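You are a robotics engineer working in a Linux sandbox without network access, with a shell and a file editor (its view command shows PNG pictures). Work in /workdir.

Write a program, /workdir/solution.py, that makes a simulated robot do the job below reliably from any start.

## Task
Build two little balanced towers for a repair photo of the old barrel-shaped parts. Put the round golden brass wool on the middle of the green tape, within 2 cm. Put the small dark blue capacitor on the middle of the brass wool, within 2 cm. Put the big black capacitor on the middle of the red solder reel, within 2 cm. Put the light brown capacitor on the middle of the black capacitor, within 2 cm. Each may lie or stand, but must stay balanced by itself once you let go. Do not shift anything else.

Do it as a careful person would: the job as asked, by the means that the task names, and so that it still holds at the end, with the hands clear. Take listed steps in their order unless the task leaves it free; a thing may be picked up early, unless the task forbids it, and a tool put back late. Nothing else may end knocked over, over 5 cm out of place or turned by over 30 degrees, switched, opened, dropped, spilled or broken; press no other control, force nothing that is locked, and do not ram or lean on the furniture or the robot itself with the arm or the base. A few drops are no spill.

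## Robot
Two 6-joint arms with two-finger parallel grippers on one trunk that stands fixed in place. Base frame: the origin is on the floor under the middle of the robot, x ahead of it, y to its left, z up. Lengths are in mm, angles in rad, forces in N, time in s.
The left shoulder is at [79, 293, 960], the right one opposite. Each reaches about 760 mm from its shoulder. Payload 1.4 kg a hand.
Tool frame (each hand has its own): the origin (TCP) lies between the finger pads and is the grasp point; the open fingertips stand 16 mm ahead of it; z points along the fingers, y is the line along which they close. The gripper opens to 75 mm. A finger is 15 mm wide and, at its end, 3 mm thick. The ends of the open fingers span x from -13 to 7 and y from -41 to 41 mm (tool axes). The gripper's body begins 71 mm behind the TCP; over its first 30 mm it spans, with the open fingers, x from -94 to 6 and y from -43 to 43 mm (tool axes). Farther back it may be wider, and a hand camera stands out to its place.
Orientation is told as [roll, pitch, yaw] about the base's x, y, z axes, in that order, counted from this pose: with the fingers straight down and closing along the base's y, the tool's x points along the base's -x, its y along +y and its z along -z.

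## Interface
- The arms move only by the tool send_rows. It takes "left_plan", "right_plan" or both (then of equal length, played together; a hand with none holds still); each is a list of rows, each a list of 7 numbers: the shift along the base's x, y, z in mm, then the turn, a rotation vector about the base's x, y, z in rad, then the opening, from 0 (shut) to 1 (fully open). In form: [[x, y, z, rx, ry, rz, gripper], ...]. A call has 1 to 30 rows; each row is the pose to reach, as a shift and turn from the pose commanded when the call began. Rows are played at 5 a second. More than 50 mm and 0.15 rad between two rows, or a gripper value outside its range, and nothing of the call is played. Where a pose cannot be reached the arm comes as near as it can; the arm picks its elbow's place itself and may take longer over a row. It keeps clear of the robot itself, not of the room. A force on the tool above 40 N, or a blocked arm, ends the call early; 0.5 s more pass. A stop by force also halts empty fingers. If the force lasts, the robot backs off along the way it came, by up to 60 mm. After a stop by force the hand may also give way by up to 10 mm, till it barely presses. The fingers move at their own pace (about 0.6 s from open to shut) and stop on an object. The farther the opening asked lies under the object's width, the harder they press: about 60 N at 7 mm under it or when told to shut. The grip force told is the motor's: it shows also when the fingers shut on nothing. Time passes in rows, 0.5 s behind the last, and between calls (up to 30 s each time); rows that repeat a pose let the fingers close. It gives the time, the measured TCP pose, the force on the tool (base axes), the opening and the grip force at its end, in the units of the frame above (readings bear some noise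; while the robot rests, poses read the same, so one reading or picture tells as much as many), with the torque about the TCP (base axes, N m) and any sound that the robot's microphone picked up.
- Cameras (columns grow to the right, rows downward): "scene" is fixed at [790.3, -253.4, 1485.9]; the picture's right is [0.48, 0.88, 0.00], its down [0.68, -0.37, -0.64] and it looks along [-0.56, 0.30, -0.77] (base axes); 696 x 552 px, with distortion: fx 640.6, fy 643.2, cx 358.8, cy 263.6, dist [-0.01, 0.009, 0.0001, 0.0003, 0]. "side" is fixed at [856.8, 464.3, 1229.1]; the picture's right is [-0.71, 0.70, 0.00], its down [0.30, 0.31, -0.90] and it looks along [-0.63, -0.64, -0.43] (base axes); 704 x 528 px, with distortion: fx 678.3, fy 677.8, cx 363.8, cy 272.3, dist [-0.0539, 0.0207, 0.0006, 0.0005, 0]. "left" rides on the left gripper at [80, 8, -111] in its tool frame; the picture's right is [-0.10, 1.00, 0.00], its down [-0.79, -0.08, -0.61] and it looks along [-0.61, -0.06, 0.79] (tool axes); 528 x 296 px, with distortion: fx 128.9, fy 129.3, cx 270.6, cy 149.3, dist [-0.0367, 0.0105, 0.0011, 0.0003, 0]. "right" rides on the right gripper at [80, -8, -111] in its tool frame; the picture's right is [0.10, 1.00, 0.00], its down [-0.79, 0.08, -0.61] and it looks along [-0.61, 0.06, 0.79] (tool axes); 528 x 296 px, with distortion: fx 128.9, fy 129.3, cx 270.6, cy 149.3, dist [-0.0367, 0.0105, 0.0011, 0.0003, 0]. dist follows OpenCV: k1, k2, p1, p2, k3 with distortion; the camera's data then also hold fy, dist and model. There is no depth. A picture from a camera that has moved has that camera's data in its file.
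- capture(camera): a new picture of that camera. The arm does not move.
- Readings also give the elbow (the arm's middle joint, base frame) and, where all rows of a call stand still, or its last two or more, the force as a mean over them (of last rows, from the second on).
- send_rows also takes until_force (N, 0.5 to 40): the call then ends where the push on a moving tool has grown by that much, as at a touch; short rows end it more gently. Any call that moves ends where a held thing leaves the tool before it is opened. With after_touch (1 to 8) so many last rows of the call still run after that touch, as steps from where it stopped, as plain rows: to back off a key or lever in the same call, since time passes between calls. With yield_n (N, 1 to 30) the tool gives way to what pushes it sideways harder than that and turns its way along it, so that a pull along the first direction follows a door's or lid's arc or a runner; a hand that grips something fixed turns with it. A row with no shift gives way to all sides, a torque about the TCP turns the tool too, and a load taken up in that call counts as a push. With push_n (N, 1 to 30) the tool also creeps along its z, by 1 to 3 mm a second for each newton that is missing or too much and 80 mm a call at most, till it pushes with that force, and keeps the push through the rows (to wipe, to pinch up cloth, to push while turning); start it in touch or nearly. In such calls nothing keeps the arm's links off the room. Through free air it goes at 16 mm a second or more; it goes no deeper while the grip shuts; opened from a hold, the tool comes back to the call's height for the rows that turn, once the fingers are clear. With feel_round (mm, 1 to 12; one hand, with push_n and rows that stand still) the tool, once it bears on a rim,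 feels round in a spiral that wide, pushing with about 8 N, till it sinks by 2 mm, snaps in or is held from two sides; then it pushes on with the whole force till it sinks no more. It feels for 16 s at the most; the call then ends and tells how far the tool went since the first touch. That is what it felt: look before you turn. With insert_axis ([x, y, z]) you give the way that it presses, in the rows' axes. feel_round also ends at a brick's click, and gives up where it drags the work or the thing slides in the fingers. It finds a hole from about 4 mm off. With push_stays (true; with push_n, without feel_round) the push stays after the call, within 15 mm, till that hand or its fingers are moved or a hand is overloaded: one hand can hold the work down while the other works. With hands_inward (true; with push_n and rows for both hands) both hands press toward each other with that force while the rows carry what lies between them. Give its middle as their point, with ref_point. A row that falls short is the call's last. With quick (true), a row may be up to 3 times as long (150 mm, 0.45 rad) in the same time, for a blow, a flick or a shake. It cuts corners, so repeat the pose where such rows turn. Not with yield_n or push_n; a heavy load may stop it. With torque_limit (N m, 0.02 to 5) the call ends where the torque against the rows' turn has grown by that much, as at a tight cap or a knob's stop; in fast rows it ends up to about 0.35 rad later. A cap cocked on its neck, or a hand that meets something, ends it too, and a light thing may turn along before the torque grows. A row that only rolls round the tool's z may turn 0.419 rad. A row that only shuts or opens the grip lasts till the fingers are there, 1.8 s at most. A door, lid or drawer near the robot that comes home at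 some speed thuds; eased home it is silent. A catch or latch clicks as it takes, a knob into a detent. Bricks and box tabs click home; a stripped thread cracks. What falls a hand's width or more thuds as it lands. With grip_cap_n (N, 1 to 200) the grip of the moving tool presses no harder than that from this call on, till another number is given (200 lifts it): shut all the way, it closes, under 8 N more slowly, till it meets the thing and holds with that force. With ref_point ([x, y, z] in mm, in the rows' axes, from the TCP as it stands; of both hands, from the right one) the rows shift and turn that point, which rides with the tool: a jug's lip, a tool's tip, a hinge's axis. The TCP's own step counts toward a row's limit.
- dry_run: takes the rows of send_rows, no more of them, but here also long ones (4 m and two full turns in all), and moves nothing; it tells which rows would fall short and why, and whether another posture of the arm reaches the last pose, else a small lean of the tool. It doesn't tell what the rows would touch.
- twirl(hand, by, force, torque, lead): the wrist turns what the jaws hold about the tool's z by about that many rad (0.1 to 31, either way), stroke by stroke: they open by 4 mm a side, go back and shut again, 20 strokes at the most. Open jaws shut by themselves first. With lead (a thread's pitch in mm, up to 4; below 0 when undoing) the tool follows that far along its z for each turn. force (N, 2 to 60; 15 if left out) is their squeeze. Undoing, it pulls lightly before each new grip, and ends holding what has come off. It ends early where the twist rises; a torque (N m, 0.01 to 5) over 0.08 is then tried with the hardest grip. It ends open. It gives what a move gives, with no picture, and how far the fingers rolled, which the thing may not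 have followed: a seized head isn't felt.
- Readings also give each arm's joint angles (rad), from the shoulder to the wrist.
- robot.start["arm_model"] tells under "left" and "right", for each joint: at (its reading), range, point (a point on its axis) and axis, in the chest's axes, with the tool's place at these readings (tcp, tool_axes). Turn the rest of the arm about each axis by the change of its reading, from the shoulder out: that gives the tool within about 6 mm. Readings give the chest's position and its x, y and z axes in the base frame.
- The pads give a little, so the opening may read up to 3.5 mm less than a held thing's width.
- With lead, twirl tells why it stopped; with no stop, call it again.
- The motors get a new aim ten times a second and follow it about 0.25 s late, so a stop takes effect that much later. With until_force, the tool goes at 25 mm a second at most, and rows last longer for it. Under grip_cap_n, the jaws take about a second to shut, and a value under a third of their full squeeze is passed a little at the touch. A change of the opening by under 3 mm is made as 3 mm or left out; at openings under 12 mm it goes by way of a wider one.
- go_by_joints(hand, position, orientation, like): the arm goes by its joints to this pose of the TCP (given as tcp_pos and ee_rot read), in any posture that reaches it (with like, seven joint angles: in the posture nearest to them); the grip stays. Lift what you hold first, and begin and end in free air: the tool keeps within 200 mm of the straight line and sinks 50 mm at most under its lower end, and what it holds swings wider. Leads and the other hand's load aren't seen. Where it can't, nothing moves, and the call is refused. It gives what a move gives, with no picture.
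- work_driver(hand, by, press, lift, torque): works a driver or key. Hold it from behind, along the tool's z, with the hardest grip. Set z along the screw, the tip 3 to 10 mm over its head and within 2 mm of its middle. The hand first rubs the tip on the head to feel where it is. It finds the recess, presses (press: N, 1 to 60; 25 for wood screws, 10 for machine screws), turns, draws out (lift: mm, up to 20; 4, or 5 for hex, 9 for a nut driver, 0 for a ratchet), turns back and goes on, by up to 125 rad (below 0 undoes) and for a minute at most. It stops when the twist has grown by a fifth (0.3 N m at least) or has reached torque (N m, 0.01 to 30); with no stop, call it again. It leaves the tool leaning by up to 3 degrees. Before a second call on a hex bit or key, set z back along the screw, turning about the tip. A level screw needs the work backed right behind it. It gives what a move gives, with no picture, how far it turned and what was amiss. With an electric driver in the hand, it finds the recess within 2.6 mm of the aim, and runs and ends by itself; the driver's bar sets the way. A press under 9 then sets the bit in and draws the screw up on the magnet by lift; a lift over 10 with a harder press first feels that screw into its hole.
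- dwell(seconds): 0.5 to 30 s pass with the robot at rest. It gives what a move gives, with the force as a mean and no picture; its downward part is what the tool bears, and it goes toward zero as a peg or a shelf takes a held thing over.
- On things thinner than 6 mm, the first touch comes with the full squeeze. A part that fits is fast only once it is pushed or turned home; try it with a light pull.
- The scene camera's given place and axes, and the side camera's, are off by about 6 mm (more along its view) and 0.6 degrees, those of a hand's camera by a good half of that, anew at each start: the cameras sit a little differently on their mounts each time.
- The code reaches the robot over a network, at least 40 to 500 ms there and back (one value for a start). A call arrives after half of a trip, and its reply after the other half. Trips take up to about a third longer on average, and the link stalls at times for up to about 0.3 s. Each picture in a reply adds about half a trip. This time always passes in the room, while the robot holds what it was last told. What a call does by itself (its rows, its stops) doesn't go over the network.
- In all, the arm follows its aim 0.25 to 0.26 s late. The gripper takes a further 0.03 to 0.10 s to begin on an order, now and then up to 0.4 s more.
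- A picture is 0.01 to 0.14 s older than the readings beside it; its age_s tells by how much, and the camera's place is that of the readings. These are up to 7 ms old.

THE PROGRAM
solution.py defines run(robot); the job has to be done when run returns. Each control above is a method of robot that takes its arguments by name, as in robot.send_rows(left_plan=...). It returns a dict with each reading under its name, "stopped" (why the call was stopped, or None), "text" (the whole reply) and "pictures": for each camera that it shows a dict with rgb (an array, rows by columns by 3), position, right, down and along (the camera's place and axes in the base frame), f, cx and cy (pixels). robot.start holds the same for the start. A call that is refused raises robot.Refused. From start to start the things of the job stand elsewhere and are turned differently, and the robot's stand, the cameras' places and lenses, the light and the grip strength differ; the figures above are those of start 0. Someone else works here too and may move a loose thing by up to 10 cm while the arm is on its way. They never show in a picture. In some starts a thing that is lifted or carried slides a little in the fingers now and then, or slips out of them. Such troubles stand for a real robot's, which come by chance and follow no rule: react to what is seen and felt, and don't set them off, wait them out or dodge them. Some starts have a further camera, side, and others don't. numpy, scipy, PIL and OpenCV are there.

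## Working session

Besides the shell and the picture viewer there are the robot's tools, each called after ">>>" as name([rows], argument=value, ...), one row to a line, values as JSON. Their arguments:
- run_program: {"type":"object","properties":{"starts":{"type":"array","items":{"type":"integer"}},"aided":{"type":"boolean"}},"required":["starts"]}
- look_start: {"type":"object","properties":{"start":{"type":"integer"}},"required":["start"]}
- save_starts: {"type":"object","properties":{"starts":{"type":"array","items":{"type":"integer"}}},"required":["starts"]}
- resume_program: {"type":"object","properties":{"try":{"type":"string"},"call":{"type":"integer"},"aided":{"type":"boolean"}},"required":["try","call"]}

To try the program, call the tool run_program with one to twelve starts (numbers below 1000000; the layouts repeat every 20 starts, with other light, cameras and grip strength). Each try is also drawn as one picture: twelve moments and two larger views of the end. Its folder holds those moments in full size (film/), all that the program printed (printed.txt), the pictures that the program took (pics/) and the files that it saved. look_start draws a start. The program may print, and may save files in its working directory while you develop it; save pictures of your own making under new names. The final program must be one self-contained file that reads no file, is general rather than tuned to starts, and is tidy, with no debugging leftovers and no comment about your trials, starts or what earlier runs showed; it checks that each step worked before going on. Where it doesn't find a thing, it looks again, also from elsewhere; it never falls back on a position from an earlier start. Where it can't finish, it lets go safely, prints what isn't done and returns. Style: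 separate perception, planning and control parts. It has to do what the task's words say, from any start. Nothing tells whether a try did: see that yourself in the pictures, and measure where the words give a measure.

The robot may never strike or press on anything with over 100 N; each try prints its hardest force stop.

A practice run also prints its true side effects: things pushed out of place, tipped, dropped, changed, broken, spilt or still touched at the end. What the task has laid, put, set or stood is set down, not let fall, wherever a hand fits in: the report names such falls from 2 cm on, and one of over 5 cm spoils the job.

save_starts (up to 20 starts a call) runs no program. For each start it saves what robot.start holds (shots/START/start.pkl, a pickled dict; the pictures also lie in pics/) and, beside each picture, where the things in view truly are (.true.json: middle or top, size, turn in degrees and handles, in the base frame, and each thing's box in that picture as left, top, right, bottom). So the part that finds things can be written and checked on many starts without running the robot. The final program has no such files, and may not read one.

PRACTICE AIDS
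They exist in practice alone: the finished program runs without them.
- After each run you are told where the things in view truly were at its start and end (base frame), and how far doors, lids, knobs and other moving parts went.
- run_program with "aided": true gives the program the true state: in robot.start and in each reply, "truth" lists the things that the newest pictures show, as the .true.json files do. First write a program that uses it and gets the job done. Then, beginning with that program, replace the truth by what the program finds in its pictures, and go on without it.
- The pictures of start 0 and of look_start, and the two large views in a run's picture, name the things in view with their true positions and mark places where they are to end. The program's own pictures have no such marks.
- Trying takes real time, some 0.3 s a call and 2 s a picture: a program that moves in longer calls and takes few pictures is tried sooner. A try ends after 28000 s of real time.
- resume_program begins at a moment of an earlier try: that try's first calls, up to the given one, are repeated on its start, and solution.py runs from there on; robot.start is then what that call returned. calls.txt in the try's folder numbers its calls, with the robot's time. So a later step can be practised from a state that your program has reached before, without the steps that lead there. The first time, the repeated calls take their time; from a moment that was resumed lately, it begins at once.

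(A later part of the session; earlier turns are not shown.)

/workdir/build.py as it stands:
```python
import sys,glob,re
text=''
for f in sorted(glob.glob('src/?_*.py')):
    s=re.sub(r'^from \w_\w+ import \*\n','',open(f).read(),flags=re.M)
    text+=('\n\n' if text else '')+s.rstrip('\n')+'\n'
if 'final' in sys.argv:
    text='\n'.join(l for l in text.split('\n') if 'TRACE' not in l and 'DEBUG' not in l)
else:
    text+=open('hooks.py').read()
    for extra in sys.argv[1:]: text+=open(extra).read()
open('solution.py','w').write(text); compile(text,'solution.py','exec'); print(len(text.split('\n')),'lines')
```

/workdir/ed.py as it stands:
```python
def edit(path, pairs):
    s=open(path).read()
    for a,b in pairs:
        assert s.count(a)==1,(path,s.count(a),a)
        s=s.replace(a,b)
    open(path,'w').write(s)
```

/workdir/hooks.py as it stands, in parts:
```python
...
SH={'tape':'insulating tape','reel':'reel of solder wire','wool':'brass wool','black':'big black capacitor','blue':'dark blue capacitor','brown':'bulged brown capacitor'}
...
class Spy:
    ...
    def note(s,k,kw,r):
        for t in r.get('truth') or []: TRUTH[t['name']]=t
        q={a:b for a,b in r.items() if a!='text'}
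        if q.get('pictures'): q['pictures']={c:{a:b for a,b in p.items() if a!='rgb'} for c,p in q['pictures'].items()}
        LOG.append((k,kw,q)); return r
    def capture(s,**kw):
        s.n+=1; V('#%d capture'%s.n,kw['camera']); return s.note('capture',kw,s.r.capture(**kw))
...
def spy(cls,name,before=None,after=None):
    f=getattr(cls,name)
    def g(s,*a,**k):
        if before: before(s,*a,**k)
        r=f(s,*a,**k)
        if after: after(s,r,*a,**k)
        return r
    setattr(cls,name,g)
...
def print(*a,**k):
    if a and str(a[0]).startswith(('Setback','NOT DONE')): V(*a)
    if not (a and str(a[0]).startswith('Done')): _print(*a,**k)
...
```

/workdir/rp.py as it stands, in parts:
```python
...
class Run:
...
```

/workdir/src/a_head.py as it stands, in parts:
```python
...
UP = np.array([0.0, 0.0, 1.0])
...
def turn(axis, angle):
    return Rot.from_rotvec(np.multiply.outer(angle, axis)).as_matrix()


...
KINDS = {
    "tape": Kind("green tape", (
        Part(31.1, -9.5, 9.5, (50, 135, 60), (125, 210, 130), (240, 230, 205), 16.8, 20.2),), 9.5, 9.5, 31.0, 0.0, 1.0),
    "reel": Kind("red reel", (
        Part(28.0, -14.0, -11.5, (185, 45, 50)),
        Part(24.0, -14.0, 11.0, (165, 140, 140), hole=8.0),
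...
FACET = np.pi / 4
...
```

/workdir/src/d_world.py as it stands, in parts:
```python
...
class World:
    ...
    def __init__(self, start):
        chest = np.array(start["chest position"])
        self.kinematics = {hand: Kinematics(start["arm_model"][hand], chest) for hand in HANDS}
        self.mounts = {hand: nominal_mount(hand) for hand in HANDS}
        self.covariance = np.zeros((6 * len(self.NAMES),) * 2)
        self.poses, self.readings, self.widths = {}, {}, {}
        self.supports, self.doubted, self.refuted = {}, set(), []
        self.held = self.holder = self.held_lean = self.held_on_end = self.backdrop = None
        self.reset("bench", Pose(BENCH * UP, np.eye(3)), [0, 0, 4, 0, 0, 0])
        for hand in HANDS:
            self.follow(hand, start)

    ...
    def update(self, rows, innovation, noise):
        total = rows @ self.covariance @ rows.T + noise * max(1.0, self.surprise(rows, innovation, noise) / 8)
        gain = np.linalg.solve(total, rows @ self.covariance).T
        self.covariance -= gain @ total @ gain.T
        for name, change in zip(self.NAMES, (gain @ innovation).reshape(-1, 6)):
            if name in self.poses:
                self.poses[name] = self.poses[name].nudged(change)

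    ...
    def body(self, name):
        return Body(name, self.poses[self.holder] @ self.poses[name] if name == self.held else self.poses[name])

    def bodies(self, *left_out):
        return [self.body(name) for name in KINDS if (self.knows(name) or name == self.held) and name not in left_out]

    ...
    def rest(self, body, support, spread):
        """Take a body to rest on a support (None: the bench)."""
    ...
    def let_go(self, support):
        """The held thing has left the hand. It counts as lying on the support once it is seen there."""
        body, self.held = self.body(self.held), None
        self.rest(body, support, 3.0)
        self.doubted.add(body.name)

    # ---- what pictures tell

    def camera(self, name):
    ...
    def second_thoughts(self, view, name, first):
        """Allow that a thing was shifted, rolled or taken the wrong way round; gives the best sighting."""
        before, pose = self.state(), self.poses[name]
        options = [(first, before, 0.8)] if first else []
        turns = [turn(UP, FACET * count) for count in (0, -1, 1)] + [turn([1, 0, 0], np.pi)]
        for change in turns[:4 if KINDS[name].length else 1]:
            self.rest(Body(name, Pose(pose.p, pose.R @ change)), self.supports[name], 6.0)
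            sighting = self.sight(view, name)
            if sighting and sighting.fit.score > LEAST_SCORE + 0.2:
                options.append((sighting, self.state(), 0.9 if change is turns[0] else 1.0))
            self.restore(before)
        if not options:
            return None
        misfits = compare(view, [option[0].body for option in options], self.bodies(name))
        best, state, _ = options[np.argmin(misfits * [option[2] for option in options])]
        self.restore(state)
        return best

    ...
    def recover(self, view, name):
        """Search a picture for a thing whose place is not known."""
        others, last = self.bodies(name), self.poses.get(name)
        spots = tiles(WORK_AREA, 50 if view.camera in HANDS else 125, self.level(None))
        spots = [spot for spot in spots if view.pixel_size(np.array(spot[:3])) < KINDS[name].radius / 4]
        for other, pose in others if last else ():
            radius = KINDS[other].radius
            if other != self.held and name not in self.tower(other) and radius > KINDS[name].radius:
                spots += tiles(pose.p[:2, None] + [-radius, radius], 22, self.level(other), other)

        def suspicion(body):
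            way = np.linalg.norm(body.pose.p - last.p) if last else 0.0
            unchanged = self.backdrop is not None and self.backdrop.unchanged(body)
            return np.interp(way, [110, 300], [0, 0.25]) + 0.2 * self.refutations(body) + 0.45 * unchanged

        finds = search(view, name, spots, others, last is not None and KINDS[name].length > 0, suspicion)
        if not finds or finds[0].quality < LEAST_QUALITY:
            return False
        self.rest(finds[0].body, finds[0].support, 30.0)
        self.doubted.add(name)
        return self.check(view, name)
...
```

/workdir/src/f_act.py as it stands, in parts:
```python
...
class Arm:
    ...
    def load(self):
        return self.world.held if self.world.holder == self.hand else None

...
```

```bash
cd /workdir && awk '/^PLAN wool/{c=1} /^PLAN blue/{c=0} c' runs/018_start32/verb.txt | grep -v -E "^      (brown|black|blue|reel) " | cut -c1-150 | sed -n '1p;36,86p'; python3 - <<'E'
from rp import *
R=Run('runs/018_start32')
print([(i,R.T[i][SH['tape']]['centre'][:2],R.T[i][SH['wool']]['centre']) for i in range(17,38) if R.T[i]!=R.T[i-1]])
E
```

```text
PLAN wool tape ('right', 'cost 0.0 lean 15 head 40', 'tape') call 6
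      asked [-1.   1.8  0. ] miss [ 0.4  0.4 -0.4] deg [ 0.  -0.   0.3] borne -4.8
#23 capture right
      tape  sc 0.83 sur  3.4 nz 12.0 [0.6 1.  0.4] [ 0.9 -1. ] sd [0.2 0.2 0.7]
   seen ['black', 'blue', 'brown', 'reel', 'tape'] err [ 4.3 -0.  -1.4  0.7 -0.5  1.9] held [-4.3  0.  10.1] est [ 0.3 -1.9 18.2] true [-1.5 -2.6 22.7
#24 r 2 [ -2.4   1.2 -12.8] [-0.3  0.4  0. ] -> [495.3 -86.9 832.6] F [0.3, -1.5, 1.8] w 46.6 
      asked [-1.   1.7 -7.2] miss [ 0.3 -1.   0.2] deg [ 0.2 -0.1 -0.4] borne 0.4
#25 capture right
      tape  sc 0.81 sur  1.5 nz  9.5 [0.4 0.4 0.3] [ 1.4 -0.9] sd [0.1 0.2 0.8]
   seen ['black', 'blue', 'brown', 'reel', 'tape'] err [ 4.5 -0.3 -1.7  0.7 -0.3  1.8] held [-4.3  0.  10.1] est [ 0.7 -1.4 10.9] true [-1.  -1.7 14.7
#26 r 4 [-0.7  1.2 -4.7] [-0.  -0.  -0.1] -> [493.9 -84.5 826.7] F [-0.5, -1.6, 1.2] w 46.6 
      asked [-0.7  1.3 -3.8] miss [-0.   1.3 -2.1] deg [-0.2  0.4 -0.1] borne -0.9
#27 r 4 [ 1.4 -4.2 -4.6] [-0.1  0.3 -0. ] -> [493.8 -86.4 821.8] F [1.1, 1.7, 1.7] w 46.6 
      asked [ 0.7 -1.2 -2. ] miss [-1.  -0.3 -2.9] deg [-0.   0.  -0.1] borne -1.2
#28 r 4 [-0.4 -0.2 -3.7] [-0.  0. -0.] -> [492.3 -87.3 817.5] F [2.7, 1.6, 2.0] w 46.6 
      asked [-0.  0. -2.] miss [-1.7 -0.  -2.3] deg [-0.   0.1 -0.1] borne -1.8
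#29 r 4 [-2.3 -1.1 -6.5] [-0.1  0.3 -0. ] -> [492.1 -86.9 817.1] F [2.0, 1.4, 4.3] w 46.6 
      asked [-0.  0. -2.] miss [0.  0.4 1.6] deg [-0.   0.1  0.1] borne 4.3
#30 r 1 [0.  0.  4.3] [0. 0. 0.] -> [492.4 -87.3 817.4] F [0.3, 0.4, 2.8] w 46.6 
#31 capture right
      tape  sc 0.29 sur  1.3 nz  7.3 [-0.3 -0.6 -0.2] [1.8 1.5] sd [0.2 0.3 0.6]
   seen ['black', 'blue', 'brown', 'reel'] err [ 3.1  0.7 -1.1  0.8 -0.6  2. ] held [-4.3  0.  10.1] est [-2.6  1.4 -3.7] true [-4.   1.1  0.7] tilt 1
#32 r 3 [0. 0. 0.] [0. 0. 0.] -> [492.  -86.8 817.4] F [0.9, -0.1, 2.3] w 70.6 
   let go wool est [-2.7  2.  -3.7] true [-5.6 -3.7 -0.3] tilt 0 held [-4.3  0.  10.1] call 33
#33 r 5 [ 5.8  2.9 53.6] [ 0.9 -1.7  0. ] -> [492.6 -87.9 854.8] F [5.0, 2.9, -0.9] w 70.6 
      asked [ 0.  0. 38.] miss [-0.  -1.3 -0.6] deg [-0.1  0.4 -0.1] borne -13.8
#34 capture right
      wool  sc 0.60 sur  5.7 nz 20.1 [-10.2  -4.4   0.3] [-3.5 -0.1] sd [0.3 0.3 1.3]
      wool  sc 0.61 sur  2.8 nz 20.0 [-10.2  -4.4   0.3] [-3.7 -0.4] sd [0.3 0.3 1.3]
      tape  sc 0.73 sur 45.1 nz  9.6 [-4.3 -0.6 -0.7] [-1.6  1. ] sd [0.2 0.2 0.9]
   laid wool est [-6.8 -8.2 -0. ] true [-5.6 -3.7 -0.3] tilt 0 roll -89 known True
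#35 r 1 [ 0.  0. 12.] [0. 0. 0.] -> [491.6 -87.3 865.8] F [-0.9, -0.6, -2.6] w 70.6 
#36 r 14 [-223.9 -364.2  135.1] [ -0.1  13.7 -64. ] -> [ 275.4 -452.7 1011.2] F [3.2, 0.2, 0.6] w 70.6 
#37 capture scene
      wool  sc 0.68 sur  1.8 nz 35.6 [-0.3  1.7  1.8] [ 0.7 -4.3] sd [0.2 0.3 1.4]
      wool  sc 0.68 sur  0.3 nz 35.2 [-0.2  2.   2.4] [ 0.8 -5.8] sd [0.2 0.3 1.3]
      tape  sc 0.85 sur 49.1 nz 24.6 [-3.2  2.5 28.4] [1.5 5.7] sd [0.3 0.2 4.7]
      tape  sc 0.86 sur  2.0 nz 25.0 [-3.6  2.8 12.4] [0.5 3.7] sd [0.2 0.2 3. ]
   seen ['black', 'blue', 'brown', 'reel', 'tape', 'wool'] 
SURVEY {'tape': '[ 0.9  8.4 -0.3]', 'reel': '[ 1.6  8.9 -0.2]', 'wool': '[ 1.4  8.  -0.1]', 'brown': '[ 3.2  7.4 -0.1]', 'black': '[ 5.   6.8 -0.4]', 
[(17, [501.0, -85.0], [323.0, -61.0, 823.0]), (18, [501.0, -85.0], [324.0, -61.0, 847.0]), (19, [501.0, -85.0], [496.0, -87.0, 858.0]), (21, [501.0, -85.0], [500.0, -88.0, 836.0]), (22, [501.0, -85.0], [501.0, -88.0, 836.0]), (24, [501.0, -85.0], [501.0, -87.0, 829.0]), (25, [501.0, -85.0], [501.0, -87.0, 828.0]), (26, [501.0, -85.0], [499.0, -85.0, 823.0]), (27, [501.0, -85.0], [498.0, -85.0, 818.0]), (28, [501.0, -85.0], [497.0, -86.0, 814.0]), (32, [503.0, -89.0], [500.0, -95.0, 813.0])]
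```

```bash
cd /workdir && python3 - <<'E'
from ed import edit
edit('src/d_world.py',[
('self.supports, self.doubted, self.refuted = {}, set(), []','self.supports, self.doubted, self.sought, self.fallen, self.refuted = {}, set(), set(), set(), []'),
('''        self.rest(body, support, 3.0)
        self.doubted.add(body.name)
''','''        self.rest(body, support, 3.0)
        self.doubted.add(body.name)
        if not support:
            self.fallen.add(body.name)
'''),
('''        turns = [turn(UP, FACET * count) for count in (0, -1, 1)] + [turn([1, 0, 0], np.pi)]
        for change in turns[:4 if KINDS[name].length else 1]:
''','''        rolls, flip = [turn(UP, FACET * count) for count in (0, -1, 1, -2, 2, -3, 3, 4)], turn([1, 0, 0], np.pi)
        turns = [*rolls[:3], flip] if KINDS[name].length else rolls[:1]
        if KINDS[name].length and name in self.fallen and not self.supports[name]:
            turns = rolls + [flip @ roll for roll in rolls]
        for change in turns:
'''),
('''        """Search a picture for a thing whose place is not known."""
        others, last = self.bodies(name), self.poses.get(name)
''','''        """Search a picture for a thing whose place is not known; from the second time on, also as fallen."""
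        others, last, again = self.bodies(name), self.poses.get(name), name in self.sought
        self.sought.add(name)
        if again:
            self.fallen.add(name)
'''),
('for other, pose in others if last else ():','for other, pose in others if again else ():'),
('last is not None and KINDS[name].length > 0, suspicion)','again and KINDS[name].length > 0, suspicion)'),
])
E
cat > x_resume.py <<'E'

# resume hook: build a full start from fresh readings
_init=Spy.__init__
def _resume(s,r):
    st=dict(r.start); print(sorted(st))
    if 'arm_model' not in st: st['arm_model']=pickle.load(open('/workdir/shots/20/start.pkl','rb'))['arm_model']
    st.update(r.dwell(seconds=.5)); st['pictures']={}
    for c in('scene','side','left','right'):
        try: q=r.capture(camera=c); st['pictures'][c]=q['pictures'][c]
        except r.Refused: pass
    s.r=r; s.start=st; s.Refused=r.Refused; s.n=0; s.note('start',{},st)
Spy.__init__=_resume
spy(Arm,'__init__',after=lambda s,r,*a:setattr(s,'adrift',4))
E
python3 build.py x_resume.py; tail -3 runs/015_start20/calls.txt
```

```text
1715 lines
375 954.6 s capture
376 960.5 s send_rows
377 960.5 s capture
```

>>> resume_program(try="runs/015_start20", call=377, aided=true)

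```text
start 20: the program ran to its end; ended at 2658 s after 143 calls; force stops 0; side effects: none; picture: runs/019_start20/film.png
truly, at the start (base frame, mm): brass wool middle [407.0, -119.0, 794.0], turned -109.0 degrees; insulating tape middle [498.0, -146.0, 789.0], turned 173.0 degrees; dark blue capacitor middle [461.0, 140.0, 788.0], turned 165.0 degrees; big black capacitor middle [396.0, 77.0, 791.0], turned 25.0 degrees; reel of solder wire middle [510.0, -25.0, 794.0], turned 8.0 degrees; bulged brown capacitor middle [514.0, 119.0, 789.0], turned 108.0 degrees; white penlight cell middle [648.0, 18.0, 787.0], turned -138.0 degrees; green penlight cell middle [640.0, 80.0, 787.0], turned -66.0 degrees; green timing board middle [680.0, -160.0, 785.0], turned -90.0 degrees; cement resistor middle [650.0, -270.0, 784.0], turned -20.0 degrees; pliers middle [647.0, 261.0, 788.0], turned -106.0 degrees
truly, at the end (base frame, mm): brass wool middle [503.0, -155.0, 813.0], turned -100.0 degrees; insulating tape middle [498.0, -146.0, 789.0], turned 173.0 degrees; dark blue capacitor middle [471.0, -117.0, 794.0], turned 170.0 degrees; big black capacitor middle [503.0, -30.0, 819.0], turned -42.0 degrees; reel of solder wire middle [511.0, -25.0, 794.0], turned 7.0 degrees; bulged brown capacitor middle [516.0, 16.0, 797.0], turned -118.0 degrees; dusting brush middle [637.0, 490.0, 788.0], turned -89.0 degrees
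truly, parts that move: test socket switch turns from -12 (shut) to 12 (open) degrees: 12 at the start, 12 to 12 on the way, 12 at the end; desk fan speed dial turns from 0 (shut) to 120 (open) degrees: 0 at the start, 0 to 0 on the way, 0 at the end; temperature dial turns from -120 (shut) to 120 (open) degrees: -120 at the start, -120 to -120 on the way, -120 at the end; desk fan vanes turns from 0 (shut) to 180 (open) degrees: 0 at the start, 0 to 0 on the way, 0 at the end; soldering station switch turns from -12 (shut) to 12 (open) degrees: -12 at the start, -12 to -12 on the way, -12 at the end; flux remover spray trigger turns from 0 (shut) to 20 (open) degrees: -0 at the start, -0 to -0 on the way, -0 at the end
 side False
   recover blue left False
   recover blue left False
   recover blue right False
   recover blue left False
   recover blue right False
   recover blue left False
   recover blue right False
   recover blue right True [528.   -7.1 814.5] reel roll 90 true [ 469.3 -116.7  794. ]
Setback: the dark blue capacitor does not lie as it did.
   recover blue scene False
   recover blue side False
   recover blue scene False
   recover blue side False
   recover blue right False
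   recover blue left True [528.4   3.5 804.8] brown roll 45 true [ 469.3 -116.7  794. ]
Setback: the big black capacitor does not lie as it did.
   recover black scene True [ 336.8 -254.3  789.6] None roll -90 true [504.5 -31.3 819. ]
   recover blue scene False
   recover blue side False
   recover blue scene False
   recover blue side False
Setback: the big black capacitor does not lie as it did.
   recover black scene False
   recover blue scene False
   recover black side True [505.6 -31.2 817.5] reel roll -0 true [504.5 -31.3 819. ]
   recover blue side False
   recover blue scene False
   recover blue side False
Setback: the dark blue capacitor does not lie as it did.
   recover blue scene False
   recover blue side True [494.7 -26.8 814.6] reel roll -45 true [ 469.3 -116.7  794. ]
Setback: the light brown capacitor does not lie as it did.
   recover brown scene True [517.2  13.4 794.9] None roll 96 true [516.  16. 797.]
   recover blue scene False
Setback: the light brown capacitor does not lie as it did.
   recover brown scene False
   recover brown side True [507.4 -15.6 815.2] reel roll 45 true [516.  16. 797.]
Setback: no grasp brings the light brown capacitor to its place.
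   recover brown scene False
   recover brown side True [508.6 -18.  815.2] reel roll -45 true [516.  16. 797.]
Setback: no grasp brings the light brown capacitor to its place.
   recover brown scene False
   recover brown side True [509.2 -19.2 815.2] reel roll -45 true [516.  16. 797.]
Setback: no grasp brings the light brown capacitor to its place.
   recover brown scene False
   recover brown side True [518.   46.3 787.3] None roll 45 true [516.  16. 797.]
Setback: the light brown capacitor does not lie as it did.
   recover brown scene False
   recover blue scene False
   recover brown side True [506.1 -16.2 815.3] reel roll -45 true [516.  16. 797.]
NOT DONE: the dark blue capacitor on the middle of the brass wool.
NOT DONE: the light brown capacitor on the middle of the big black capacitor.
```

```bash
cd /workdir && ls && wc -l src/*.py && cat build.py
```

```text
build.py
cand_scene_0.pkl
cand_scene_30.pkl
crop.py
dev.py
ed.py
exp5.py
explib.py
f1.pkl
f2.pkl
hooks.py
o1.txt
o2.txt
old
pics
rp.py
runs
shots
solution.py
src
start0
starts.txt
summ.sh
t_anchor.py
t_app.py
t_cam.py
t_cv.py
t_drift.py
t_fall.py
t_false.py
t_find.py
t_fs.py
t_fs2.py
t_hold.py
t_hq.py
t_j.py
t_j2.py
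t_lag.py
t_low.py
t_low2.py
t_map.py
t_open.py
t_rel.py
t_rel2.sh
t_slide.py
t_smoke.py
t_tmp.py
t_wool.py
v
x_drop.py
x_resume.py
x_slip.py
x_touch.py
  244 src/a_head.py
  304 src/b_see.py
  167 src/c_find.py
  281 src/d_world.py
  227 src/e_plan.py
  389 src/f_act.py
 1612 total
import sys,glob,re
text=''
for f in sorted(glob.glob('src/?_*.py')):
    s=re.sub(r'^from \w_\w+ import \*\n','',open(f).read(),flags=re.M)
    text+=('\n\n' if text else '')+s.rstrip('\n')+'\n'
if 'final' in sys.argv:
    text='\n'.join(l for l in text.split('\n') if 'TRACE' not in l and 'DEBUG' not in l)
else:
    text+=open('hooks.py').read()
    for extra in sys.argv[1:]: text+=open(extra).read()
open('solution.py','w').write(text); compile(text,'solution.py','exec'); print(len(text.split('\n')),'lines')
```

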